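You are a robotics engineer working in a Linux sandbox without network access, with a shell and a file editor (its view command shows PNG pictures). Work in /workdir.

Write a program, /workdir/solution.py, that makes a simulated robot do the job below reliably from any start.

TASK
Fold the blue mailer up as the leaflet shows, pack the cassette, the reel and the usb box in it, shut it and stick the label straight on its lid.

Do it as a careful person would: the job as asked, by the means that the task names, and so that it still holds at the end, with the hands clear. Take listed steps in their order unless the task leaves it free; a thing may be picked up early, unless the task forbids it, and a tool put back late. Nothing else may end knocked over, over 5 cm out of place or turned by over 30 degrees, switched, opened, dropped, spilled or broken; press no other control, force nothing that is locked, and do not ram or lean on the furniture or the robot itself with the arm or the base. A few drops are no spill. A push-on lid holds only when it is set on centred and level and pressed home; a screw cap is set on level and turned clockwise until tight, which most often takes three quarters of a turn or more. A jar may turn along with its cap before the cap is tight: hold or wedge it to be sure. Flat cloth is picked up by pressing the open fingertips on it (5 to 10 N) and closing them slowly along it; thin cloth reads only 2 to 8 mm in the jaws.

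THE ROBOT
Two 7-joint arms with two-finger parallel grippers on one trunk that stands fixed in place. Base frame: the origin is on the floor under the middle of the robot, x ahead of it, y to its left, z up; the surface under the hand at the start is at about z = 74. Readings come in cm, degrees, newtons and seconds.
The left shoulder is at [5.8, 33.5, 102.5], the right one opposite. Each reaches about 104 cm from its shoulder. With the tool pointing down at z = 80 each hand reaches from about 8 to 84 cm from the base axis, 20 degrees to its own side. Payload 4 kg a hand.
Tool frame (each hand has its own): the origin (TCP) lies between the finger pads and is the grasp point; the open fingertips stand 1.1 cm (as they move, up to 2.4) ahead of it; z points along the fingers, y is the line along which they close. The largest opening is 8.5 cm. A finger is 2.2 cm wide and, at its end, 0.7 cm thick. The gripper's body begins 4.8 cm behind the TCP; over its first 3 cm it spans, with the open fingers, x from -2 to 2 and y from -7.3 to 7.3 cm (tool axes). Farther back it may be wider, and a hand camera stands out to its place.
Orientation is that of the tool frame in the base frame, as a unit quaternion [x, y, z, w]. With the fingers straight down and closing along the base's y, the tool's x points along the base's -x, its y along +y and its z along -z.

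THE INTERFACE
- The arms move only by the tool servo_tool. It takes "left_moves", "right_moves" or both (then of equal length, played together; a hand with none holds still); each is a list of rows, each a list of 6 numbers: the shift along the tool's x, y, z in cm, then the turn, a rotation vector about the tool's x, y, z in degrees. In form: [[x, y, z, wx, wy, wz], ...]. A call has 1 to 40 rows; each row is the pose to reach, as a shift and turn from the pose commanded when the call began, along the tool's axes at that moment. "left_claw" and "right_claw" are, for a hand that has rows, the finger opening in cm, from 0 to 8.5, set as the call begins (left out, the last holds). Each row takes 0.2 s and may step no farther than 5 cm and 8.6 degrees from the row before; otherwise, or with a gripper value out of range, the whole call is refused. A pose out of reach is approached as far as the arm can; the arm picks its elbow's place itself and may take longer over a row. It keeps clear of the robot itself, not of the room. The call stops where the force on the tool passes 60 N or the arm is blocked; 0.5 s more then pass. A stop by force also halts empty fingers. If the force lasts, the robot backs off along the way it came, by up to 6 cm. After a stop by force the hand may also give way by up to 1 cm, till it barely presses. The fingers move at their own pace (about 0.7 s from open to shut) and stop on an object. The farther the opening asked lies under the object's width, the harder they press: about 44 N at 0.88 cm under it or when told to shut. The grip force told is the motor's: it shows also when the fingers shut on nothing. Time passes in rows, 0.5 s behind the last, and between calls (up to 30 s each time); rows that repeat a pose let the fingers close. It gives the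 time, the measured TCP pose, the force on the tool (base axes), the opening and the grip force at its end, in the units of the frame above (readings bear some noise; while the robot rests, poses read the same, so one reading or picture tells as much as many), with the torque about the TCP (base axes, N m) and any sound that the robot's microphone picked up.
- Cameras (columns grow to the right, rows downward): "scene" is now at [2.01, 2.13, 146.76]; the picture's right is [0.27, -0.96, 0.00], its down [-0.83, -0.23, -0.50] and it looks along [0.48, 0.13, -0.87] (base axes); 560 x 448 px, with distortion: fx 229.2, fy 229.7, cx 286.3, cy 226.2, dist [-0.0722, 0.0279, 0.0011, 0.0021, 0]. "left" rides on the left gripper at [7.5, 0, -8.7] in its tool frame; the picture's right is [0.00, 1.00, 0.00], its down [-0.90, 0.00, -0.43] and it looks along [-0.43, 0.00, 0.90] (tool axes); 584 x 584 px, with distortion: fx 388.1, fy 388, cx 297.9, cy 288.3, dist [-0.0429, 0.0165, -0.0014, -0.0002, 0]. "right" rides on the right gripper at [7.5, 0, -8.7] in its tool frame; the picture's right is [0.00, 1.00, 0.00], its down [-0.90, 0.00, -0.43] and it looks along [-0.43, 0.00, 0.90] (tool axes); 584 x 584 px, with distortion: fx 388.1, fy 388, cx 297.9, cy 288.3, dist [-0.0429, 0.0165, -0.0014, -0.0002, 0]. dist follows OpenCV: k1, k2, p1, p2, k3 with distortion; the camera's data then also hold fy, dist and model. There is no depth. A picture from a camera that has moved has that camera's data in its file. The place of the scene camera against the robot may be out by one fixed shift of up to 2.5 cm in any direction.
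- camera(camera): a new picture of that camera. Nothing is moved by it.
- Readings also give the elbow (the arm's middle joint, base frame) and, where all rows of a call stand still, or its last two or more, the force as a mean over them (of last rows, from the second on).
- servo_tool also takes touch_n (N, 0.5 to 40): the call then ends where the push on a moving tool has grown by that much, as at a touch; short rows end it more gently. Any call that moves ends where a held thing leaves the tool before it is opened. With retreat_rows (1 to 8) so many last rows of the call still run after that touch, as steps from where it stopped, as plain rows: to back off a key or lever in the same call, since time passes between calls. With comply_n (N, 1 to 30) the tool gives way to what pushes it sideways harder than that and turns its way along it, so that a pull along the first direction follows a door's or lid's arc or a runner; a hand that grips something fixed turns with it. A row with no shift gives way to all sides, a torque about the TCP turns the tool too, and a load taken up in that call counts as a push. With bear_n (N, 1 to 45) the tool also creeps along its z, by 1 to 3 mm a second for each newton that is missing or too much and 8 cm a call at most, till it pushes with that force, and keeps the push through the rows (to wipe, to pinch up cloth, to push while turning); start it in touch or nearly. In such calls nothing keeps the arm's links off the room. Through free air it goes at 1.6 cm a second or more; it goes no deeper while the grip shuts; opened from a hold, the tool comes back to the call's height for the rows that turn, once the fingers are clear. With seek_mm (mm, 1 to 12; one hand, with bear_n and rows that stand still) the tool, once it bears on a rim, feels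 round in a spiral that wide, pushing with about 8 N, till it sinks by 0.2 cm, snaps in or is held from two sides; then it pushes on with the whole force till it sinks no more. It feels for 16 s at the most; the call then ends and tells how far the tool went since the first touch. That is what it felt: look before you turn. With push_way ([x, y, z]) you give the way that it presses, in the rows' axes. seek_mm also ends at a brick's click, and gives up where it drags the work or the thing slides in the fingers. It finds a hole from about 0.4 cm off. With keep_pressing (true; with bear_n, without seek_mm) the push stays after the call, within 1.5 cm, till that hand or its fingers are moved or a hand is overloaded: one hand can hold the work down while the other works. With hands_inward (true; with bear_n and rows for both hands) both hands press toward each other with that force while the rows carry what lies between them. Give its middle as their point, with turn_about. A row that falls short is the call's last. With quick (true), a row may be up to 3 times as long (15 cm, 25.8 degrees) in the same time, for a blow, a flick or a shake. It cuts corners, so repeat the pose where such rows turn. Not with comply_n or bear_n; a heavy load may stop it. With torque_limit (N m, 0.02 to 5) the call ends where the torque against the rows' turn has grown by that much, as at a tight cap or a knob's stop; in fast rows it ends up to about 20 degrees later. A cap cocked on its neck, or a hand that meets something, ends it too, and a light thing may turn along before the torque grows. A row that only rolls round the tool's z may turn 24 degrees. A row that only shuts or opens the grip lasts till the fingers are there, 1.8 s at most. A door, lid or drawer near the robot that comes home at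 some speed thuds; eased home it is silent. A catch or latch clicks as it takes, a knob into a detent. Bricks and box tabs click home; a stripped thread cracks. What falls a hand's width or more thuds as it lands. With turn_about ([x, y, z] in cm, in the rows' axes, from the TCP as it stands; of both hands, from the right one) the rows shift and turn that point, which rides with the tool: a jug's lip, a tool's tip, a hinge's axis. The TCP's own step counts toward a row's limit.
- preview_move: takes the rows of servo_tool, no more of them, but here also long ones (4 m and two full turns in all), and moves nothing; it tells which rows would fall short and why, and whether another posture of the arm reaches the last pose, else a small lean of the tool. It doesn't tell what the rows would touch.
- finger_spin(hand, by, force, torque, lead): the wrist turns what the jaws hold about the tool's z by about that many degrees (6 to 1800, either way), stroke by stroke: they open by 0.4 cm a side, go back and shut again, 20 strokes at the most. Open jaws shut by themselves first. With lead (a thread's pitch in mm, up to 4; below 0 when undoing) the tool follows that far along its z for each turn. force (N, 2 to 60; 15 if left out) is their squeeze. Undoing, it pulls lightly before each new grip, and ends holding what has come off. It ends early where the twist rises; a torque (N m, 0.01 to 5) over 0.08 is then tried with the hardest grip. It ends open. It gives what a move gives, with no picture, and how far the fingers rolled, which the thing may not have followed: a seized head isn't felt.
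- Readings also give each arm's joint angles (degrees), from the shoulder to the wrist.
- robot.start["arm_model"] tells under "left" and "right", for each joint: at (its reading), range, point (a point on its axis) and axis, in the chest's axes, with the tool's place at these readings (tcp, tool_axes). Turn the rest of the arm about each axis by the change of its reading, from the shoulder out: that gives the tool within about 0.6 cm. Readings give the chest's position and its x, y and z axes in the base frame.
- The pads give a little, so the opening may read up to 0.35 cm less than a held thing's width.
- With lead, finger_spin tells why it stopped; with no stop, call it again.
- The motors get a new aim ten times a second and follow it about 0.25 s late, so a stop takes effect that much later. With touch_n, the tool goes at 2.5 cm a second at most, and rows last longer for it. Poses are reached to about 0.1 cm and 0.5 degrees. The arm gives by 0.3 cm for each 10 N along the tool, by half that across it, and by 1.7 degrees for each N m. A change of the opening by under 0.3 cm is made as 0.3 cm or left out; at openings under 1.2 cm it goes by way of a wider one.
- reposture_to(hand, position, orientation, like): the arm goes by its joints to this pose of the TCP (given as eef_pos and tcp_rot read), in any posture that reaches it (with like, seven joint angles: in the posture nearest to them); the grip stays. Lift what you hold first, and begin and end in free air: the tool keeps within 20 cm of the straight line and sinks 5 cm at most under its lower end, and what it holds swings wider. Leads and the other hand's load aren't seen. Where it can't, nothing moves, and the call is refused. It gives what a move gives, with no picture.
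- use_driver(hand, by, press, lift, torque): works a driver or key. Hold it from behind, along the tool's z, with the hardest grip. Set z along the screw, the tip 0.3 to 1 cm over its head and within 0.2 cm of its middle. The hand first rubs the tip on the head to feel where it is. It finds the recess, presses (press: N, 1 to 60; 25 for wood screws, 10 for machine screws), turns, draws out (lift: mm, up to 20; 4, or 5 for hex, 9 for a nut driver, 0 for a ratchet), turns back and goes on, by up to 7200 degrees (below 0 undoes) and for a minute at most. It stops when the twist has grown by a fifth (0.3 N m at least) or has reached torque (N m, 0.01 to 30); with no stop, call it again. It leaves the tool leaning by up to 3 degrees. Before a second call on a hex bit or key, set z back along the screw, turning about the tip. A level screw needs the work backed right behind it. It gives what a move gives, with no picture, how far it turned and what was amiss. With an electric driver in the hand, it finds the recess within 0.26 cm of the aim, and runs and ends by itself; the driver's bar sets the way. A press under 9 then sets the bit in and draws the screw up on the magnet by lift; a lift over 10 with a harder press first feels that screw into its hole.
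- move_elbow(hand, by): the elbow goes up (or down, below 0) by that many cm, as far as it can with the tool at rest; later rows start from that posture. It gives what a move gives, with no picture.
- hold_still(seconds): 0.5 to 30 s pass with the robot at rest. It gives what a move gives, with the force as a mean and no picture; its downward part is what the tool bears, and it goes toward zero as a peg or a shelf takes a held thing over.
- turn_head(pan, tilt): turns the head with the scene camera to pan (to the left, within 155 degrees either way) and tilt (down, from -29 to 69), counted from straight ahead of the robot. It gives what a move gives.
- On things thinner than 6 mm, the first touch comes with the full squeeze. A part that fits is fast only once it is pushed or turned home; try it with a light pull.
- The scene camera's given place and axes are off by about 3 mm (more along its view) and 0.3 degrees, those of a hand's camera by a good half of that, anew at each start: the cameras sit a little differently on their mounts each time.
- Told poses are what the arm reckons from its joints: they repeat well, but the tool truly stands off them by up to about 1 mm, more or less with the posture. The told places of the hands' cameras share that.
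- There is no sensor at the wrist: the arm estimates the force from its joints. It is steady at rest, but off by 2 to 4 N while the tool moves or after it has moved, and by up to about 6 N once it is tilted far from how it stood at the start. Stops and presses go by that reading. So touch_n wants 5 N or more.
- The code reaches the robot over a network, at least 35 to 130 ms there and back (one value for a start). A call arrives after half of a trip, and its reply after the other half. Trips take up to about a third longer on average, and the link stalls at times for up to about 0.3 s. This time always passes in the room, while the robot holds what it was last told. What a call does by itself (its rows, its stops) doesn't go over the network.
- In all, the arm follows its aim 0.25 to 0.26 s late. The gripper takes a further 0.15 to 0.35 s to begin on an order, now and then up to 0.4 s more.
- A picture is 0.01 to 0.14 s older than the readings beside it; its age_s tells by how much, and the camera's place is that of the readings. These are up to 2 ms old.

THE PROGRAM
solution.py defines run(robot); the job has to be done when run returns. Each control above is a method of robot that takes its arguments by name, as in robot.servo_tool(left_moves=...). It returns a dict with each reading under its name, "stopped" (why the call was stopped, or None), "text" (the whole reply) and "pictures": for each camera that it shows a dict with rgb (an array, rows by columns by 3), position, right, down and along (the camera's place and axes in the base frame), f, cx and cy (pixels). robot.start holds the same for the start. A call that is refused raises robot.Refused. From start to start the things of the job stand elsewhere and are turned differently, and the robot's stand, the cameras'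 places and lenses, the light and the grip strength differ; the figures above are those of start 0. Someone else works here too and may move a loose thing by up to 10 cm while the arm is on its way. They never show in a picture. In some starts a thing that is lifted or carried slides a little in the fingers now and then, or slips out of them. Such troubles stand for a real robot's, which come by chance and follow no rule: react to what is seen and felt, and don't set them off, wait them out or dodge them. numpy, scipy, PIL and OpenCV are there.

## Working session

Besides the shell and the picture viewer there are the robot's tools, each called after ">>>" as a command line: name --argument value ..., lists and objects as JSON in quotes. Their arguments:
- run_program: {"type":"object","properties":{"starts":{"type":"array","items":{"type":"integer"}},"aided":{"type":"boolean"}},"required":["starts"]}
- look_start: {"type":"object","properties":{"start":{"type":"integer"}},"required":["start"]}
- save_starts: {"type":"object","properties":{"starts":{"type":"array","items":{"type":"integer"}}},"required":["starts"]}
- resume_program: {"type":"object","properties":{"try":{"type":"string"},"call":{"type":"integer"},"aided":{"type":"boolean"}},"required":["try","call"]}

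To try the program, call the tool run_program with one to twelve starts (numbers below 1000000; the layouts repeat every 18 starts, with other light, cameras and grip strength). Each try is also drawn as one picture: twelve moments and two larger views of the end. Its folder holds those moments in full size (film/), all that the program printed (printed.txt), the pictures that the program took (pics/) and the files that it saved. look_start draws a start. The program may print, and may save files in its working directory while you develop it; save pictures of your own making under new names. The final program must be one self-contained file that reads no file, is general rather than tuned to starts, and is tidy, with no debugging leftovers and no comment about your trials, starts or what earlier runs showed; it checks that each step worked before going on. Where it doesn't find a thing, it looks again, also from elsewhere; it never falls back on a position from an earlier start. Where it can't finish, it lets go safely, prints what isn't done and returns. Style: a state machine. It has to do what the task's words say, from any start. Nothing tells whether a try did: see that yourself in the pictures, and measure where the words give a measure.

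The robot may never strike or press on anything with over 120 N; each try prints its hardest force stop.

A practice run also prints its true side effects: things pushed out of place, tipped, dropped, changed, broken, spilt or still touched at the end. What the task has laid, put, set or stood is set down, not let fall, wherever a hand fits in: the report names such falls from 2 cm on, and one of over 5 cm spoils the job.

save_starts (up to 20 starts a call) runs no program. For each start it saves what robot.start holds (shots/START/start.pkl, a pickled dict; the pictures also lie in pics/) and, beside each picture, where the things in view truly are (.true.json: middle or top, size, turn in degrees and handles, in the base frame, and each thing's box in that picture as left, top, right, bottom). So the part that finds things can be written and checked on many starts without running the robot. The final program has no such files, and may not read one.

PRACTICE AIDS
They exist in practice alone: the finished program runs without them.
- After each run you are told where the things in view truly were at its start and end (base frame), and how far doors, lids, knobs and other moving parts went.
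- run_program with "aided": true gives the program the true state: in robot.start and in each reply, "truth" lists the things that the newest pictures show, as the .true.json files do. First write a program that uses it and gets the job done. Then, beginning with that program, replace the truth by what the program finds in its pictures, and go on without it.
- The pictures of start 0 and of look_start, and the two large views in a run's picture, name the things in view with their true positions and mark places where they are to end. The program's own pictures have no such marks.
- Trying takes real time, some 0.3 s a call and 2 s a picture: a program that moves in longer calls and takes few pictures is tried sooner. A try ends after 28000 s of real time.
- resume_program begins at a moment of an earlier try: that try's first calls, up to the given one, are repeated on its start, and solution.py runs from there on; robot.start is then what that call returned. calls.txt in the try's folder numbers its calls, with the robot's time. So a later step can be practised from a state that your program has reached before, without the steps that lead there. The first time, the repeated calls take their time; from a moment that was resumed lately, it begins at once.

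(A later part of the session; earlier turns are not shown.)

```bash
cd /workdir; cat src/h_job*
```

```text
class Job(Worker):
    """The states. Each checks on the last look whether its step is done and then names the next; else it does the step and looks."""

    def survey(self):
        """find the mailer, the table and the label"""
        b = self.hands
        b.turn_head(3)
        self.go_home()
        scene = self.view('scene')
        M = search_mailer(scene, Mailer(50, 0, 0), np.arange(26, 76, 2.0), np.arange(-36, 32, 2.0), range(0, 360, 8), 1.6)
        M = search_mailer(scene, M, M.x + np.arange(-2, 2.1, 0.5), M.y + np.arange(-2, 2.1, 0.5), M.yaw + np.arange(-6, 7, 2), 0.6)
        rough, _ = fit_mailer([scene], M, {})
        views = []
        for hand, s in SIDE.items():
            for camera in 180, 90 * s:
                b.go(hand, viewing(hand, rough.point(*PIVOT), 35, (-6, -6 * s), camera), rest=1)
                views.append(self.view(hand))
            b.go(hand, b.raised(hand, 32), HOME[hand])
        M = search_mailer(views[0], rough, rough.x + np.arange(-4, 4.1, 0.5), rough.y + np.arange(-4, 4.1, 0.5), [rough.yaw], 0.6)
        M, _ = fit_mailer(views, M, {})
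        self.trims['scene'][:3] += scene.axes.T @ vec(M.x - rough.x, M.y - rough.y, 0)
        for _ in range(2):
            M, share = fit_mailer([scene] + views, M, {}, calibrate=True)
        if share < 0.7:
            raise Failed('the flat mailer was not found')
        self.mailer, self.table = M, Table(scene, M)
        self.places = self.table.places()
        return self.arrange,

    def arrange(self):
        """clear the items away and turn the blank square to the robot"""
        if not self.scene or len(self.items) < len(ITEMS):
            self.find_items()
            return self.arrange,
        if self.off_place(self.places[0], 1.0):
            path, hit = plan_slide(self.mailer, self.places[0], self.table, self.items)
        else:
            path, hit = pivot_of(self.mailer)[None], [name for name in self.items if self.in_the_way(name)]
        if hit:
            self.park(hit[0], path)
        elif len(path) > 1:
            self.slide(path)
        else:
            self.parked = {name: middle for name, (middle, _) in self.items.items()}
            self.scene = self.lifted = None
            return self.open_up,
        return self.arrange,

    def clear_way(self, state):
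        """move aside what has come into the hands' way"""
        self.find_items()
        for name in filter(self.in_the_way, list(self.items)):
            self.park(name, pivot_of(self.mailer)[None])
        self.scene = self.lifted = None
        return state

    def in_the_way(self, name):
        """Whether an item lies where the hands will work, or won't get at it once the box stands. One in its place only has to leave the side wall's end free."""
        item, (R, t) = self.items[name], self.mailer.frame()
        if name in self.parked and np.linalg.norm(item[0] - self.parked[name]) < 2:
            return depth_in(WALL_END, (rim_of(name, *item) - t[:2]) @ R[:2, :2]).max() > 0
        return work_gaps((self.mailer, self.places[1]), rim_of(name, *item)).min() < 0.2 or not best_grasp(name, *item, self.solids(name, self.places[1]), worst=20)

    def park(self, name, path):
        b = self.hands
        grasp = best_grasp(name, *self.items[name], self.solids(name)) or (0, 4, 0)
        solids = self.solids(name, self.places[1])
        for middle, yaw in parking_places(name, path, (mailer_at(path[-1]), self.places[1]), self.table, self.items):
            camera = best_grasp(name, middle, yaw, solids, grasp[1:2], (0,), 15)
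            if camera:
                break
        else:
            raise Failed(f'there is no free place for the {name}')
        pitch, extra = self.take(name)
        p, R = holding(middle, camera[0], pitch, 0, name)
        start = b.aim['right']
        b.go('right', (start[0] + 3.5 * UP, start[1]), *self.route(start, (p, R), 4, 4), (p + 3.5 * UP, R), (p + (1 + extra) * UP, R), step=3)
        self.set_down((p + extra * UP, R))
        b.go('right', (p - 12 * R[:, 2], R))
        self.items[name] = middle, yaw
        self.parked = {**self.parked, name: middle} if len(path) == 1 else {}
        self.go_home()
        self.scene = self.view('scene')

    def slide(self, path):
        """Moves the flat blank along as much of the path as the hands reach, caged by a fingertip in two opposite nooks."""
        b = self.hands
        count, nook = stroke(path)

        def fingers(hand, pivot, z, out=0.0):
            M, at = mailer_at(pivot), SIDE[hand] * nook
            return M.tip_at(*(at + out * np.sign(at))[:2], z, M.tool(0, 0, -90 * np.sign(at[1])))
        first, last = path[0], path[count - 1]
        b.both(*[[b.raised(h, 22), fingers(h, first, 22, 0.8), fingers(h, first, 1.5, 0.8), fingers(h, first, 0.4, 0.8), fingers(h, first, -0.2, 0.8)] for h in SIDE], (0, 0), rest=2)
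        z = {hand: self.floor(hand) - 0.12 for hand in SIDE}
        b.both(*[[fingers(h, first, z[h], 0.8)] + [fingers(h, pivot, z[h]) for pivot in path[:count]] for h in SIDE], step=10, rest=1)
        b.both(*[[fingers(h, last, z[h], 0.5), fingers(h, last, 3, 0.5), fingers(h, last, 18)] for h in SIDE])
        self.items = {name: item for name, item in self.items.items() if not rides(self.mailer, item[0])}
        self.mailer = mailer_at(last)
        self.look()

    def open_up(self):
        """get the lid and the front wall off the table"""
        b, M = self.hands, self.mailer
        if M.folds['back'] > 6 and M.folds['front'] > 12:
            return self.back_wall,
        self.expected = {'front': 22, 'base': 11, 'back': 11}
        far, near, R = M.tool(30, 0, 90), M.tool(0, 0), M.tool(0, -ramp(M.x, (43, 47), (22, 30)))
        flat = M.folded({'front': 0, 'back': 0})
        b.both([M.tip_at(-6, -13, 15, near), M.tip_at(-2.6, -14.2, 5, near)], [M.tip_at(14, 6, 20, far), M.tip_at(-2.6, 9, 8, far)])
        self.hold('right', -2.6, 9, far, 28, (0, -5))
        if M.folds['back'] <= 6:
            edge = lambda a: flat.folded({'base': a}).edge_push('front', -2.6, -12.12, (1, 0), near, 0.05)
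            self.pry('left', edge, M.way(0, 1), 12, (1, 2, 3.5, 5.5, 8, 11, 15, 20, 25, 30, 36, 42))
            b.go('left', M.tip_at(-2.6, -12, 12, near))
        arc = lambda a: flat.folded({'front': a}).edge_push('front', -3.5, -12.12, (1, 0), R, 2.0)
        b.go('left', M.tip_at(-3.5, -15, 9, near), M.tip_at(-3.5, -15, 4, R), M.tip_at(-3.5, -14, 0.2, R), arc(28), step=3)
        self.let_go('right', M.tip_at(-2.6, 9, 4, far), M.tip_at(4, 1, 4, far))
        self.hold('right', 4, 0, far)
        b.go('left', *map(arc, (35, 42, 52)), rest=3)
        b.go('left', arc(38), M.tip_at(-3.5, -16, 3, R), M.tip_at(-6, -15, 10, R))
        self.let_go('right', M.tip_at(6, 0, 12, far))
        self.look()
        return self.open_up,

    def behind_lid(self, hand):
        """The way from beside the box to behind its standing lid."""
        M, s = self.mailer, SIDE[hand]
        return [M.tip_at(22 * s, 0, 17, M.tool(30 * s, 0, -90 - 90 * s)), M.tip_at(22 * s, 8, 15, M.tool(40 * s, 10, 90)), M.tip_at(19 * s, 16, 14, M.tool(55 * s, 20, 90))]

    def back_wall(self):
        """fold the back wall up"""
        b, M = self.hands, self.mailer
        now = M.folds['back']
        if now > 80:
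            return self.front_wall,
        self.expected = {'base': 0, 'back': 92, 'lid': -20, 'left back ear': -43, 'right back ear': -43}
        square = Mailer(M.x, M.y, -90)
        tilt = ramp(self.table.far - M.point(7.8, 25.5)[0], (2.5, 4.5, 10.5), (-25, -19, -8))
        aside = lambda pose, up: (pose[0] + square.way(5, 0, up), pose[1])

        def raise_lid(a, low=False):
            lean, camera = (45, -110) if low else (52, ramp(a, (30, 70), (130, 90)))
            R = square.tool(lean, ramp(a, (20, 80), (tilt, 16)), camera)
            return M.folded({'back': a, 'lid': 0, 'tuck': 0}).edge_push('tuck', 7.8, 25.5, (0, 1), R, 2.4 if low else 2.8)

        def push_lid(a, height=5.4):
            R = M.tool(ramp(a, (112, 140), (50, 15)), ramp(a, (90, 120, 140), (20, 8, 12)), 90)
            return M.folded({'back': a, 'lid': -max(0, a - 128) * 1.1}).face_push('back', ramp(a, (112, 140), (6.5, 3.5)), 5.65 + height, R)
        holder = M.tool(-10, -41)
        self.hold('left', -4, -3.3, holder, via=[M.tip_at(-6, -4, 9, holder), M.tip_at(-4, -3.3, 4, holder)])
        if now < 22:
            start = raise_lid(now - 4, True)
            b.go('right', M.tip_at(17, 12, 20, start[1]), aside(start, 8), aside(start, 3))
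            b.go('right', aside(start, 0), touch_n=18)
            b.go('right', *[raise_lid(a, True) for a in (*np.arange(now - 4, 60, 6), 64)], rest=5)
            b.go('right', *[raise_lid(a, True) for a in (52, 40, 28, 18)], aside(raise_lid(18, True), 0), aside(raise_lid(18, True), 8))
            now = 24
        start = raise_lid(now - 7)
        b.go('right', b.raised('right', 16), aside(start, 8), aside(start, 0))
        b.go('right', *map(raise_lid, np.arange(now - 7, 81, 6)), push_lid(86, 17), push_lid(90, 13))
        b.go('right', push_lid(94, 10), push_lid(102, 9), push_lid(110, 7), *map(push_lid, (116, 124, 130, 135, 140, 145, 150, 155, 160, 165)))
        b.wait(3)
        b.go('right', push_lid(171), push_lid(177))
        b.wait(9)
        p, R = push_lid(78, 9)
        b.go('right', *map(push_lid, (165, 150, 135, 120)), push_lid(105, 6), push_lid(92, 7), (p, R), (p + M.way(3, 5, 2), R), *self.behind_lid('right')[::-1])
        self.let_go('left', M.tip_at(-4, -3.3, 4, holder), M.tip_at(-8, -5, 12, holder))
        self.look()
        return self.back_wall,

    def front_wall(self):
        """fold the front wall up"""
        b, M = self.hands, self.mailer
        now = M.folds['front']
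        if now > 80:
            return self.ear, 'left', 'front'
        self.expected = {'front': 90, 'left front ear': -43, 'right front ear': -43}
        holder, low = M.tool(16, -14), M.tool(0, -18)
        self.hold('right', 4.2, 2.4, holder, 25, via=[M.tip_at(6, -2, 14, holder), M.tip_at(4.2, 2, 3, holder)])

        def arc(a):
            return M.folded({'front': a}).edge_push('front', -6.3, -12.12, (1, 0), M.tool(-ramp(a, (30, 90), (0, 10)), -ramp(a, (90, 125), (18, 5))), 1.4)
        b.go('left', M.tip_at(-8, -14.5, 12, low), M.tip_at(-6, -14.5, 5, low), M.tip_at(-6, -14.5, 0.2 + now / 20 * (now > 35), low), *map(arc, [*np.linspace(now + 2, 130, 11), *range(135, 166, 5)]))
        b.wait(3)
        b.go('left', arc(171))
        b.wait(6)
        b.go('left', *map(arc, (160, 150, 135, 115, 95, 75)), M.tip_at(-6, -12, 8, low), M.tip_at(-14, -10, 14, low))
        self.let_go('right', M.tip_at(4.2, 1.5, 6, holder), M.tip_at(7, -2, 14, holder))
        self.look()
        return self.front_wall,

    def ear(self, hand, wall):
        """fold the ears in"""
        b, M, s = self.hands, self.mailer, SIDE[hand]
        ear = f'{hand} {wall} ear'
        now = M.folds[ear]
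        if now > 76:
            return (self.ear, hand, 'back') if wall == 'front' else (self.ear, 'right', 'front') if hand == 'left' else (self.square, 'right')

        self.expected = {ear: 88}

        def arc(a, gap=0.0):
            if wall == 'back':
                R = M.tool(s * ramp(a, (10, 60, 90, 150), (48, 38, 30, 22)), ramp(a, (0, 60, 150), (-13, -10, -14)), -90 - s * ramp(a, (0, 60), (45, 0)))
                x, y = ramp(a, (10, 60), (13.4, 12.8)), ramp(a, (10, 60), (9, 8.4))
            else:
                R = M.tool(s * ramp(a, (0, 90), (8, 20)), ramp(a, (100, 150), (0, 6)))
                x, y = ramp(a, (20, 60), (13.2, 12.8)), -8.4
            return M.folded({ear: a}).face_push(ear, s * x, y, R, gap)
        self.hold_tray(other(hand))
        p, R = arc(now, 1.5)
        b.go(hand, M.tip_at(20 * s, -2, 14, R), (p + M.way(5 * s, 0, 6), R), (p + M.way(2.2 * s, 0, 0.5), R), (p, R), *map(arc, np.arange(now + 6, 148, 13)), arc(154))
        b.wait(5)
        b.go(hand, *map(arc, (140, 125, 105, 85, 70)), M.tip_at(16 * s, 0, 4, M.tool(30 * s, -5)), M.tip_at(18 * s, -3, 14, M.tool(30 * s, -5)))
        self.leave_tray(other(hand))
        self.look()
        return self.ear, hand, wall

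    def square(self, side, least=87.5):
        """stand the front and back walls square"""
        b, M = self.hands, self.mailer
        if min(M.folds['back'], M.folds['front']) > least:
            return self.pry_side, side
        self.expected = {'back': 91, 'front': 90, 'lid': -10}
        self.hold_tray('left')
        if M.folds['back'] <= 89:
            R = M.tool(55, 22, 90)
            push = lambda a, gap=0.0: M.folded({'back': 81 + a / 3, 'lid': -21 + a}).face_push('lid', 6, 20, R, gap)
            clear = M.face_push('lid', 6, 20, R, 2)
            b.go('right', *self.behind_lid('right'), clear, push(10), push(18), push(26), rest=3)
            b.go('right', push(15), push(0, 2), *self.behind_lid('right')[::-1])
        if M.folds['front'] <= 89:
            R = M.tool(28, -4)
            push = lambda a, gap=0.0: M.folded({'front': a}).face_push('front', 7.6, -10.9, R, gap)
            b.go('right', M.tip_at(18, -7, 14, R), M.tip_at(14, -9, 8, R), push(M.folds['front'] - 3, 1.5), push(85), push(93), rest=2)
            b.go('right', push(80, 1.5), M.tip_at(16, -8, 10, R))
        self.leave_tray('left')
        self.look()
        return self.square, side, max(least - 1.5, 82)

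    def pry_side(self, hand):
        """get a side wall off the table"""
        b, M, s = self.hands, self.mailer, SIDE[hand]
        outer, top, inner = (f'{hand} {name}' for name in ('outer', 'top', 'inner'))
        if M.point(22.7 * s, 0, 0, inner)[2] > TABLE + 1.4:
            return self.raise_side, hand
        self.expected = {top: 4, inner: 16}
        self.hold_tray(other(hand))
        R = M.tool(0, 0, 90 + 90 * s)
        b.go(hand, M.tip_at(23 * s, -3, 15, M.tool(0, 0)), M.tip_at(24.5 * s, 0, 10, M.tool(0, 0, -90 - 45 * s)))
        if hand == 'right':
            b.go(hand, M.tip_at(27, 0, 3.2, R), rest=1)
            bare, blue, _ = self.table.colours(self.view(hand), M.point(25.4, 0, 1) + points_in(rectangle(3.6, 4.4)) @ M.frame()[0].T)
            self.check((bare | blue).mean() > 0.88, 'something lies at the end of the side wall')
        b.go(hand, M.tip_at(24.5 * s, 0, 3, R))
        self.pry(hand, lambda g: M.folded({outer: 0, top: g / 2, inner: g / 2}).edge_push(inner, 22.7 * s, 0, (0, s), R, 0.05), M.way(-s, 0), 11, (2, 5, 9, 14, 21, 28, 36, 44, 52))
        b.go(hand, M.tip_at(25 * s, 0, 6, R), M.tip_at(23 * s, -3, 14, M.tool(0, 0)))
        self.leave_tray(other(hand))
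        self.look()
        return self.pry_side, hand

    def raise_side(self, hand):
        """fold a side wall up"""
        b, M, s = self.hands, self.mailer, SIDE[hand]
        outer, top, inner = (f'{hand} {name}' for name in ('outer', 'top', 'inner'))
        if M.folds[outer] > 22:
            return self.roll_side, hand
        self.expected = {outer: 37, top: 4, inner: 18}
< truncated lines 272-322 >
...)

    def rolling(self, hand, folds, reach, w, lean=None, tilt=10, gap=0.0):
        """The pose with one fingertip on the inner wall. Unless a lean is given, the other one backs the outer wall."""
        S, s = self.mailer.folded({f'{hand} {name}': a for name, a in zip(('outer', 'top', 'inner'), folds)}), SIDE[hand]
        if lean is None:
            lean = np.clip(math.degrees(math.acos(min(1, self.roll_depth(hand, folds, reach) / w))), 0, ramp(sum(folds[1:]), (115, 170), (55, 0)))
        R = turn(S.way(0, 1), s * lean) @ S.tool(0, -tilt)
        y, n = np.sign(R[:, 1] @ S.way(-s, 0)), np.clip(8 * R.T @ S.frame(f'{hand} inner')[0][:, 2], -1, 1)
        return S.face_push(f'{hand} inner', (16.5 + reach) * s, 2.2, R, gap, vec(1.1 * n[0], y * (w / 2 + 0.7 * max(n[1] * y, 0)), tip_length(w)))

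    def lock_side(self, hand):
        """Squeezes the rolled wall to about its thickness, which brings the tabs over their slots, and presses it home with the palm."""
        b, M, s = self.hands, self.mailer, SIDE[hand]
        R = M.tool(0, -33)
        p = M.point(9 * s, 2.2, 2.35) - tip_length(1) * R[:, 2]
        down = lambda force: b.pushing(hand, (vec(p[0], p[1], TABLE + 3.4 + 0.4 * (not force)), R), -force * UP)
        b.go(hand, (p, R), claw=1.5, rest=2)
        for w, force in (0.85, 32), (0.8, 42), (0.92, 48), (0.7, 48), (0.97, 48), (0.85, 48):
            b.go(hand, down(0), claw=w, rest=5)
            b.go(hand, down(12), down(force), rest=4)
            if 'click' in b.heard:
                b.go(hand, down(12), claw=1.2, rest=4)
                b.go(hand, down(42), rest=4)
                break
            b.go(hand, down(0), claw=1.5, rest=3)
        b.go(hand, (p, R), claw=2.5 if 'click' in b.heard else 7, rest=3)
        b.go(hand, (p - 8 * R[:, 2] + 2 * UP, R), (p - 8 * R[:, 2] + M.way(8 * s, 0, 8), R))
        self.look()
        return self.roll_side, hand

    def make_room(self):
        """move the tray so that the left hand gets at its side"""
        if not self.off_place(self.places[1], 1.6):
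            return self.square, 'left'
        self.shift('right', self.places[1].folded(self.mailer.folds))
        return self.make_room,

    def pack(self, name):
        """pack the cassette, the reel and the usb box"""
        b, M = self.hands, self.mailer
        if name in self.packed:
            todo = [name for name in PACKING if name not in self.packed]
            return (self.pack, todo[0]) if todo else (self.tuck,)
        if self.off_place(self.places[1], 4):
            self.shift('right', self.places[1].folded(M.folds))
            self.scene = None
            return self.pack, name
        if name not in self.items or not self.scene:
            self.find_items()
            if name == self.lifted and name not in self.items and self.in_box(name):
                self.packed.append(name)
            return self.pack, name
        x, layer = PACKING[name]
        pitch, extra = self.take(name)
        middle = M.point(x, 0.35, CARD + (layer + 1) * ITEM_HEIGHT + extra)
        p, R = holding(middle, M.yaw - 90, pitch, 0, name)
        start, over = b.aim['right'], (vec(*p[:2], TABLE + 11) + M.way(0, -pitch / 12), R)
        b.go('right', (start[0] + 3.5 * UP, start[1]), *self.route(start, over, 4, 5, 9.6), over, step=3)
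        self.set_down((p, R), 2.2)
        del self.items[name]
        if name == 'usb box':
            R = M.tool(0, -4)
            b.go('right', M.tip_at(x, 0.35, 3.2, R))
            b.go('right', M.tip_at(1.2, 0.35, 3.2, R), claw=0, rest=3)
            b.go('right', M.tip_at(1.2, 0.35, 1, R), M.tip_at(-1.55, 0.35, 1, R), M.tip_at(-0.7, 0.35, 1, R), step=1.5)
        b.go('right', (b.aim['right'][0] - 9 * R[:, 2], R))
        self.look()
        if not self.off_place(M, 2.5):
            self.packed.append(name)
        return self.pack, name

    def tuck(self):
        """fold the lid's tuck flap"""
        b, M = self.hands, self.mailer
        now = M.folds['tuck']
        if now > 52:
            return self.wing, 'right'
        self.expected = {'tuck': 64}

        def pinch(a, out=0.0):
            S = M.folded({'tuck': a})
            P = S.frame('tuck')[0]
            R = facing(-P[:, 0] * math.cos(0.4) - P[:, 1] * math.sin(0.4), P[:, 1])
            return S.point(5.2, 25.3, CARD / 2, 'tuck') - (tip_length(0.3) + out) * R[:, 2], R
        self.grip_wall('left')
        b.go('right', M.tip_at(18, 2, 20, M.tool(40, 0, 180)), pinch(now, 6), pinch(now), claw=3.5)
        b.go('right', pinch(now), claw=0, rest=3)
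        b.go('right', *map(pinch, np.arange(now + 7, 110, 7)), pinch(110))
        b.wait(5)
        b.go('right', *map(pinch, np.linspace(110, 68, 6)))
        b.go('right', pinch(68), claw=2.5, rest=3)
        b.go('right', pinch(68, 6), pinch(68, 11))
        self.leave_wall('left')
        self.look()
        return self.tuck,

    def wing(self, hand):
        """fold the lid's wings"""
        b, M, s = self.hands, self.mailer, SIDE[hand]
        wing = f'{hand} wing'
        now = M.folds[wing]
        if now > 92:
            return (self.wing, 'left') if hand == 'right' else (self.shut,)
        self.expected = {wing: 101}
        out, up, front = (M.frame('lid')[0] * (s, 1, 1)).T
        R = facing(-0.8 * out - 0.3 * front - 0.52 * up, up)
        y = np.sign(R[:, 1] @ front)

        def sweep(a, reach, w, gap=0.0):
            S = M.folded({wing: a})
            n = R.T @ S.frame(wing)[0][:, 2]
            return S.face_push(wing, (8.18 + reach) * s, 18.2, R, gap + 1.1 * abs(n[0]), tip=vec(0, y * (w / 2 + 0.7 * (n[1] * y > 0)), tip_length(w)))
        away = lambda p: (p + 12 * out + 9 * front + 3 * UP, M.tool(40 * s, 0, 90 + 90 * s))
        self.grip_wall(other(hand))
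        p, _ = sweep(now, 4.6, 5.6, 2.5 if now < 45 else 1)
        b.go(hand, away(p), (p + 3.5 * out + UP, R), (p, R), claw=5.6)
        b.go(hand, *[sweep(a, ramp(a, (45, 100), (4.6, 4.2)), 5.6) for a in np.arange(now, 108, 14)], sweep(114, 4.2, 5.6))
        closing = [(128, 3.8, 4), (143, 3.4, 2.4), (158, 3.2, 1.3)]
        for a, reach, w in closing:
            b.go(hand, sweep(a, reach, w), claw=w, rest=1)
        b.wait(6)
        for a, reach, w in closing[1::-1]:
            b.go(hand, sweep(a, reach, w), claw=w)
        p, _ = sweep(90, 4.2, 5.6)
        b.go(hand, sweep(110, 4.2, 5.6), (p, R), (p + 5 * out, R), away(p), claw=5.6)
        self.leave_wall(other(hand))
        self.look()
        return self.wing, hand

    def shut(self):
        """shut the lid with its flaps inside"""
        b, M = self.hands, self.mailer
        now = M.folds['lid']
        if now + M.folds['back'] > 177:
            return self.fetch_label,
        if M.x < self.places[1].x - 3.5:
            self.push_back(Mailer(self.places[1].x, M.y, wrap(-90, M.yaw), M.folds))
            return self.shut,
        self.expected = {'lid': 90, 'tuck': 88}

        def straddle(lid, up=0.0):
            S = M.folded({'lid': lid, 'tuck': ramp(lid, (35, 53), (107, 123))})
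            R = M.tool(0, -ramp(lid, (-12, 30, 60), (-7, 8, 22)), 180)
            across = R[:, 1] * np.sign(R[:, 1] @ M.way(0, -1))
            back, fore = S.frame('lid')[0], S.frame('tuck')[0]
            a, c = (S.point(0, 23.06, CARD / 2, 'lid') - P[:, 2] * CARD / 2 for P in (back, fore))
            down = np.linalg.lstsq(np.array([back[:, 1], fore[:, 1]]).T, 4.7 * across - (c - a), rcond=None)[0][0]
            return a - down * back[:, 1] + across * 4.7 / 2 - (tip_length(4.7) + up) * R[:, 2], R

        def push(lid, w):
            R = M.tool(0, -ramp(lid, (65, 85), (22, 0)), 180)
            return M.folded({'lid': lid}).face_push('lid', 0, 19.4, R, tip=vec(0, np.sign(R[:, 1] @ M.way(0, 1)) * w / 2, tip_length(w)))
        R = M.tool(-38, 24, 90)
        stop = lambda gap, z=2.5: (M.point(0, 5.8 + gap, z) - R @ corner(R, M.way(0, -1)), R)
        around = [M.tip_at(-20, 0, 20, M.tool(-25, 0, 0)), M.tip_at(-15, 10, 17, M.tool(-35, 15, 70)), M.tip_at(-7, 11, 9, R), stop(3.5, 4), stop(1.5)]
        p, Rp = straddle(now - 3, 5.5)
        b.go('right', (p + M.way(14, -3, 2), M.tool(15, 0, 180)), (p, Rp), straddle(now - 3, 3), claw=4.7)
        b.go('right', straddle(now - 3), step=1)
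        b.go('right', *map(straddle, np.arange(now + 2, 33, 5)), straddle(max(now, 35)))
        b.go('left', *around)
        b.go('left', stop(-0.1), step=1, rest=1)
        b.go('right', *map(straddle, range(38, 67, 2)), step=0.2)
        b.go('right', push(66, 5.8), claw=5.8, rest=2)
        b.go('right', push(69, 5.8), push(72, 5.8))
        b.go('right', push(72, 7), claw=7, rest=2)
        b.go('right', *[push(lid, 7) for lid in (76, 80, 83, 86, 90, 92)], b.pushing('right', push(92, 7), -10 * UP), rest=1)
        b.wait(6)
        p, Rp = push(90, 7)
        b.go('right', (p + 5 * UP, Rp), (p + M.way(10, 0, 12), Rp))
        b.go('left', *around[::-1])
        self.look()
        return self.shut,

    def by_feeder(self):
        return label_grip(vec(48, max(self.mailer.y + 8, 0), TABLE + 19), -85, self.skew)

    def holds_label(self):
        return 0.015 < self.hands.opening('right') < 0.2

    def label_on_feeder(self, middle, yaw):
        view = self.view('left')
        middle, yaw, score = fit_label(view, view.dark, middle, yaw)
        if score < 0.3:
            raise Failed('the label was not seen on the feeder')
        return middle, yaw

    def fetch_label(self):
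        """take the label off the feeder"""
        b = self.hands
        if self.holds_label():
            return self.lay_label,
        self.go_home()
        found = self.table.label_place(self.view('scene'))
        if not found:
            b.turn_head(25)
            found = self.table.label_place(self.view('scene'))
            b.turn_head(3)
        if not found:
            raise Failed('the label was not found')
        b.go('left', viewing('left', found[0], 38, (0, -8), -135), rest=1)
        middle, yaw = self.label_on_feeder(*found)
        self.skew = float(np.clip(-100 - yaw, -8, 0))
        grip = lambda up, out=0.0: label_grip(middle + up * UP, yaw, self.skew, out=out)
        b.go('right', self.by_feeder(), grip(10, 4.5), claw=2.6, rest=1)
        middle, yaw = self.label_on_feeder(middle, yaw)
        b.go('right', grip(8, 4.5), grip(0.4, 4.5), grip(0.4), touch_n=12, rest=1)
        b.go('right', grip(0.7), claw=0, rest=7)
        if not self.holds_label():
            raise Failed('the fingers did not get the label alone')
        b.go('right', grip(8), step=0.7)
        b.go('right', grip(10), self.by_feeder(), step=2, rest=1)
        b.go('left', b.raised('left', 34), HOME['left'])
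        return self.lay_label,

    def label_on_lid(self, height):
        """How far the left hand's camera sees the label, this high over the lid, shifted and turned from where it belongs."""
        M, view = self.mailer, self.view('left')
        goal = M.point(*LABEL_AT) + height * UP
        middle, yaw, score = fit_label(view, view.blue, goal, M.yaw)
        if score < 0.3:
            raise Failed('the label is not seen on the lid')
        return middle - goal, yaw - M.yaw

    def over_label(self):
        return viewing('left', self.mailer.point(*LABEL_AT), 26, (-6, 10), -120)

    def lay_label(self):
        """lay the label straight on the lid"""
        b, M = self.hands, self.mailer
        if not self.holds_label():
            return (self.rub_label,) if self.laid else (self.fetch_label,)
        middle, yaw = M.point(*LABEL_AT), M.yaw
        grip = lambda up, roll=0.0, out=0.0: label_grip(middle + (1 + up) * UP, yaw, self.skew, roll, out)
        b.both([self.over_label()], [grip(9), grip(9, 14)], step=3, rest=3)
        for last in False, False, True:
            b.go('right', grip(6, 14), step=2)
            b.go('right', grip(1, 14), grip(0.4, 7), grip(0), step=0.6, rest=2)
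            off, turned = self.label_on_lid(0.65)
            if last or (np.linalg.norm(off) < 0.35 and abs(turned) < 2):
                break
            b.go('right', grip(1, 14), grip(6, 14), step=1)
            middle, yaw = middle - off, yaw - turned
        R = M.tool(-20, 5, 0)
        on = M.tip_at(1, 0.5, LABEL_AT[2], R)
        b.go('left', (on[0] + 8 * UP, R), (on[0] + 2 * UP, R))
        b.press('left', on, -UP, 10)
        self.laid = True
        b.go('right', grip(0.4), claw=1.2, rest=5)
        b.go('right', grip(0.4, 0, 5), step=0.7)
        b.go('right', grip(10, 0, 8))
        self.let_go('left', (on[0] + 10 * UP, R))
        self.look()
        return self.rub_label,

    def rub_label(self):
        """rub the label down"""
        b, M = self.hands, self.mailer
        left, right, (x, _, z) = M.tool(-35, 0), M.tool(35, 0), LABEL_AT
        on = M.tip_at(-6.5, 0, z, left)
        b.go('left', (on[0] + 8 * UP, left), (on[0] + UP, left))
        z += (b.press('left', on, -UP, 16) - on[0])[2]
        for y in 0, 1.8, -1.8, 3.5, -3.5:
            start, end = (M.tip_at(x + dx, y, z, right) for dx in (-4.3, 4.6))
            b.go('right', (start[0] + 2 * UP, right))
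            b.go('right', start, *[b.pushing('right', pose, -8 * UP) for pose in (start, start, end, end)], step=1.2)
            b.go('right', (end[0] + 2 * UP, right))
        b.go('right', b.raised('right', 16))
        self.let_go('left', (on[0] + 10 * UP, left))
        self.expected = {'lid': 90}
        self.look()
        return self.finish,

    def finish(self):
        """check the lid and the label, and stand clear"""
        M = self.mailer
        if M.folds['lid'] + M.folds['back'] < 175:
            return self.rub_label,
        self.hands.go('left', self.over_label(), rest=1)
        off, turned = self.label_on_lid(0)
        self.go_home()
        if np.linalg.norm(off) > 1 or abs(turned) > 5:
            print('Not done: the label does not lie straight in its place on the lid.')
        return None

    def recover(self, state):
        """get the hands clear and find the mailer again"""
        self.scene = None
        self.back_off()
        self.go_home()
        if self.mailer:
            self.look()
        if state[0] == self.clear_way:
            return state[1]
        return (self.clear_way, state) if state[0] in (self.back_wall, self.pry_side, self.raise_side) else state


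def run(robot):
    job = Job(robot)
    state, visits = (job.survey,), Counter()
    while state:
        step, *args = state
        visits[state] += 1
        if visits[state] > (20 if step in (job.arrange, job.pack, job.recover) else 10):
            print(f'Not done: could not {step.__doc__}; the steps after it were left out.')
            return
        try:
            state = step(*args)
        except (Failed, robot.Refused, ValueError, IndexError) as trouble:  # the last two: a picture held nothing to measure
            print(f'Trying to {step.__doc__}: {trouble}')
            if step != job.recover:
                state = job.recover, state
```

```bash
cd /workdir; cat > dev/final_check.py <<'E'
import glob, os, sys, cv2, numpy as np
runs = sorted(glob.glob(f'/workdir/runs/{sys.argv[1]}_*'))
def triples(run):
    ns = sorted(int(os.path.basename(f)[:3]) for f in glob.glob(run + '/pics/*_scene.png'))
    return [n for n in ns if os.path.exists(f'{run}/pics/{n+1:03d}_left.png') and os.path.exists(f'{run}/pics/{n+2:03d}_right.png')]
def sheet(ims, name, n=4):
    while len(ims) % n: ims.append(ims[0] * 0)
    cv2.imwrite(f'/workdir/pics/{name}.png', np.vstack([np.hstack(ims[i:i+n]) for i in range(0, len(ims), n)]))
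def tile(f, run):
    im = cv2.resize(cv2.imread(f), (380, 380), interpolation=cv2.INTER_AREA)
    cv2.putText(im, run[-3:] + ' ' + os.path.basename(f)[:-4], (5, 20), 0, 0.6, (0, 0, 255), 2)
    return im
A, B, C = [], [], []
for run in runs:
    t = triples(run); n = t[-7]
    A.append(tile(f'{run}/pics/{n+2:03d}_right.png', run))
    C.append(tile(f'{run}/pics/{n+1:03d}_left.png', run))
    B.append(tile(sorted(glob.glob(run + '/pics/*_left.png'))[-1], run))
sheet(A, 'packed_r'); sheet(C, 'packed_l'); sheet(B, 'labelled')
E
python3 dev/final_check.py 076
```

```text
(no output)
```

View /workdir/pics/packed_r.png

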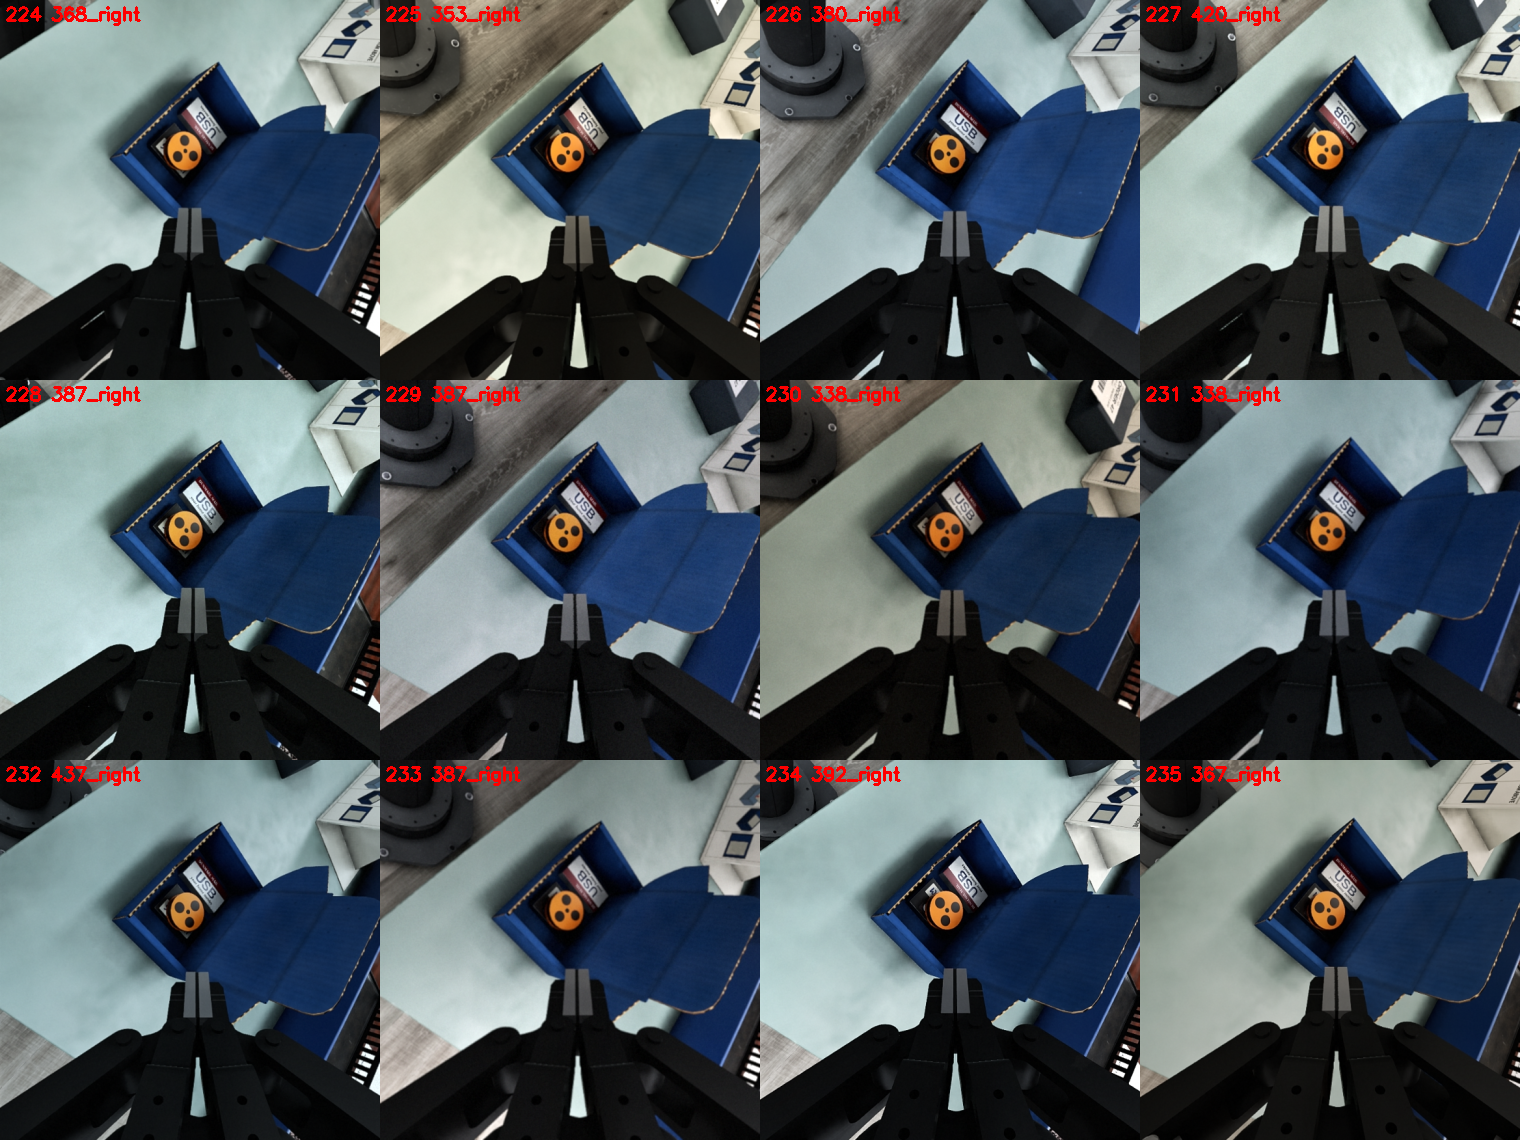

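View /workdir/pics/labelled.png

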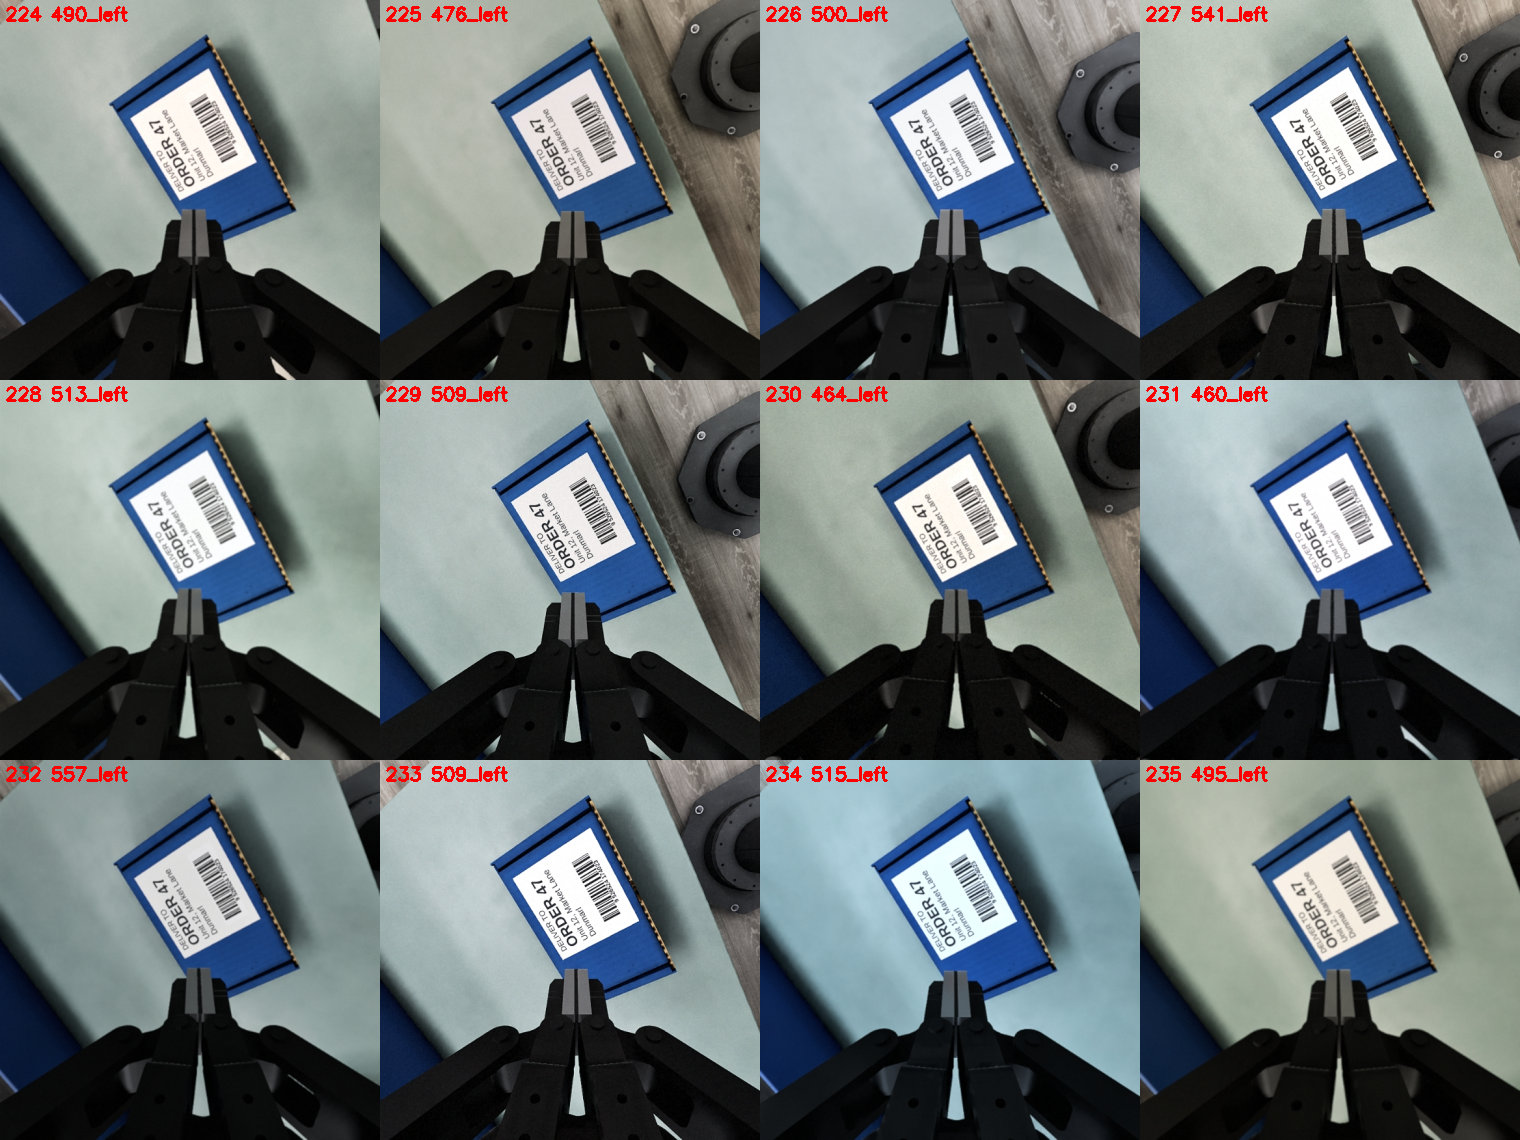

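```bash
cd /workdir; python3 - <<'E'
import glob, os, cv2, numpy as np
ims=[]
for run in sorted(glob.glob('runs/076_*')):
    ns = sorted(int(os.path.basename(f)[:3]) for f in glob.glob(run + '/pics/*_scene.png'))
    t=[n for n in ns if os.path.exists(f'{run}/pics/{n+1:03d}_left.png') and os.path.exists(f'{run}/pics/{n+2:03d}_right.png')]
    im=cv2.imread(f'{run}/pics/{t[-7]+2:03d}_right.png')[110:310,195:395]
    im=(255*(cv2.resize(im,(370,370),interpolation=cv2.INTER_CUBIC)/255.)**0.55).astype(np.uint8)
    cv2.putText(im,run[-3:],(5,20),0,0.6,(0,0,255),2); ims.append(im)
cv2.imwrite('pics/packed_zoom.png',np.vstack([np.hstack(ims[i:i+4]) for i in range(0,12,4)]))
E
python3 -m pyflakes solution.py 2>&1 | head; grep -nE "open\(|truth|pickle|json|imwrite|imread|\.save\(|TODO|debug|DEBUG|hook|trial|start ?[0-9]|run 0" solution.py; echo ---; grep -nE "^import|^from" solution.py; echo ---; grep -n "print(" solution.py; echo ---; grep -n "#" solution.py | cut -c1-220; echo ---; sed -n 1,30p solution.py
```

```text
python3.13: No module named pyflakes
---
6:import math
7:import re
8:from collections import Counter
9:from contextlib import suppress
11:import numpy as np
12:import cv2
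13:from scipy.spatial.transform import Rotation as Rot
---
724:def footprint(mailer):
780:        blank = footprint(mailer)
1922:            print('Not done: the label does not lie straight in its place on the lid.')
1944:            print(f'Not done: could not {step.__doc__}; the steps after it were left out.')
1949:            print(f'Trying to {step.__doc__}: {trouble}')
---
659:# For each item: the mix of colours in which its print stands out, and where on its top that lies.
1615:        # The narrow top strip has to be folded first, by a push close to it: only then do the tabs spring into their slots.
1948:        except (Failed, robot.Refused, ValueError, IndexError) as trouble:  # the last two: a picture held nothing to measure
---
"""Folds the blue mailer, packs the cassette, the reel and the usb box, shuts it and sticks the label on its lid.

The states are the methods of Job, in the order in which they follow each other; run() steps through them.
Lengths are in cm, angles in degrees, forces in N. A pose is a position and a matrix of tool axes, in the base frame.
"""
import math
import re
from collections import Counter
from contextlib import suppress

import numpy as np
import cv2
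from scipy.spatial.transform import Rotation as Rot

TABLE = 74.0
SIDE = {'left': -1, 'right': 1}
CAM_AT = np.array([7.5, 0, -8.7])
CAM_AXES = np.array([[0, 1, 0], [-0.9023, 0, -0.4311], [-0.4311, 0, 0.9023]]).T
UP = np.array([0, 0, 1.0])
JOINT_STIFFNESS = np.array([115e3] * 4 + [60e3] * 3)
TOOL_GIVE = np.diag([0.015, 0.015, 0.03])


class Failed(Exception):
    """A step that did not work."""


def vec(*v):
    return np.array(v, float)
```

View /workdir/pics/packed_zoom.png

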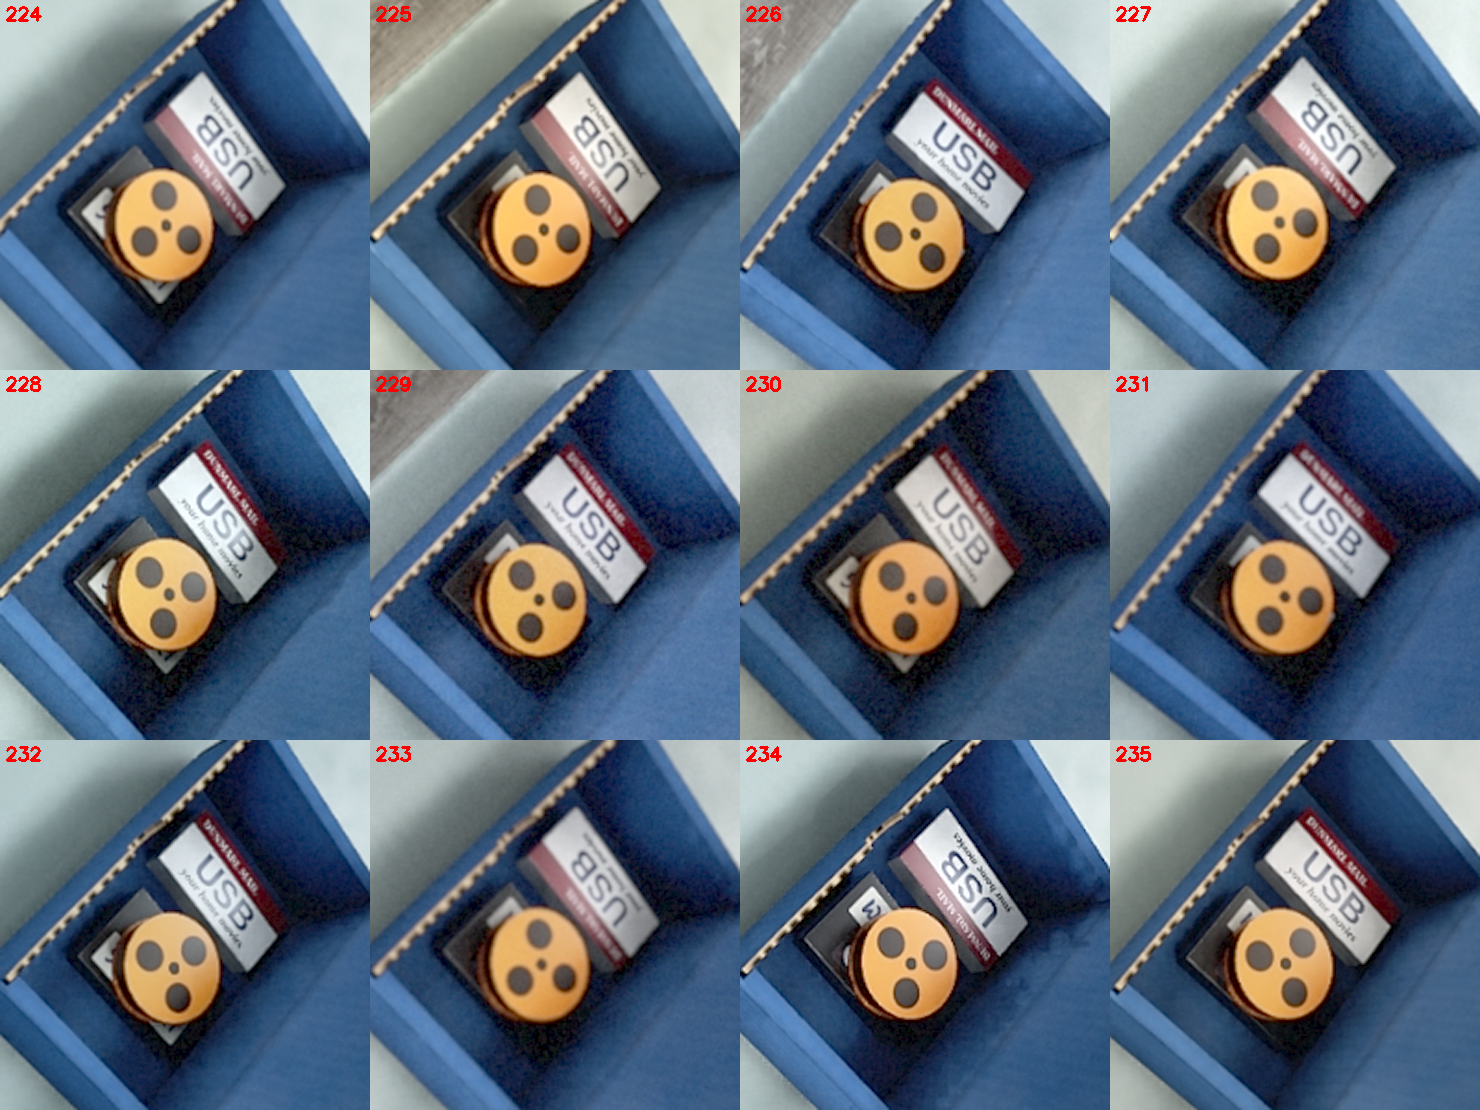

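```bash
cd /workdir; ls pics | grep -i -E "leaf|manual" ; grep -n "LABEL_AT *=" solution.py; grep -n -A32 "def back_off" solution.py; ls *.md notes* 2>/dev/null
```

```text
leaf.png
1024:LABEL_AT = vec(2.0, 0, 6.65)
1298:    def back_off(self):
1299-        """After a trouble: puts a held item back, frees both hands and lifts them clear."""
1300-        b = self.hands
1301-        b.aim = {hand: b.pose(hand) for hand in SIDE}
1302-        if self.held and b.grips('right'):
1303-            (p, R), now = self.held[1], b.raised('right', 12)
1304-            b.move({'right': [now, *self.route(now, (p, R), 9.6, 4), (p + 3.5 * UP, R)]}, step=3)
1305-            self.set_down((p - UP, R))
1306-        self.held, b.carrying = None, False
1307-        order = sorted(SIDE, key=lambda hand: b.force(hand)[2])
1308-        for hand in order:
1309-            if b.grips(hand):
1310-                b.move({hand: [b.aim[hand]]}, {hand: min(8.5, b.opening(hand) + 1.5)}, rest=4)
1311-            p, R = b.aim[hand]
1312-            if p[2] < TABLE + 22:
1313-                b.move({hand: [(p - 7 * R[:, 2], R)]}, step=2)
1314-        for hand in 2 * order:
1315-            p, R = b.raised(hand, 26)
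1316-            b.move({hand: [(p, R)]})
1317-            p, R = b.aim[hand]
1318-            b.move({hand: [(vec(max(p[0], 42), -SIDE[hand] * max(-SIDE[hand] * p[1], 12), p[2]), R)]}, touch_n=15)
1319-
1320-
1321-class Job(Worker):
1322-    """The states. Each checks on the last look whether its step is done and then names the next; else it does the step and looks."""
1323-
1324-    def survey(self):
1325-        """find the mailer, the table and the label"""
1326-        b = self.hands
1327-        b.turn_head(3)
1328-        self.go_home()
1329-        scene = self.view('scene')
1330-        M = search_mailer(scene, Mailer(50, 0, 0), np.arange(26, 76, 2.0), np.arange(-36, 32, 2.0), range(0, 360, 8), 1.6)
```

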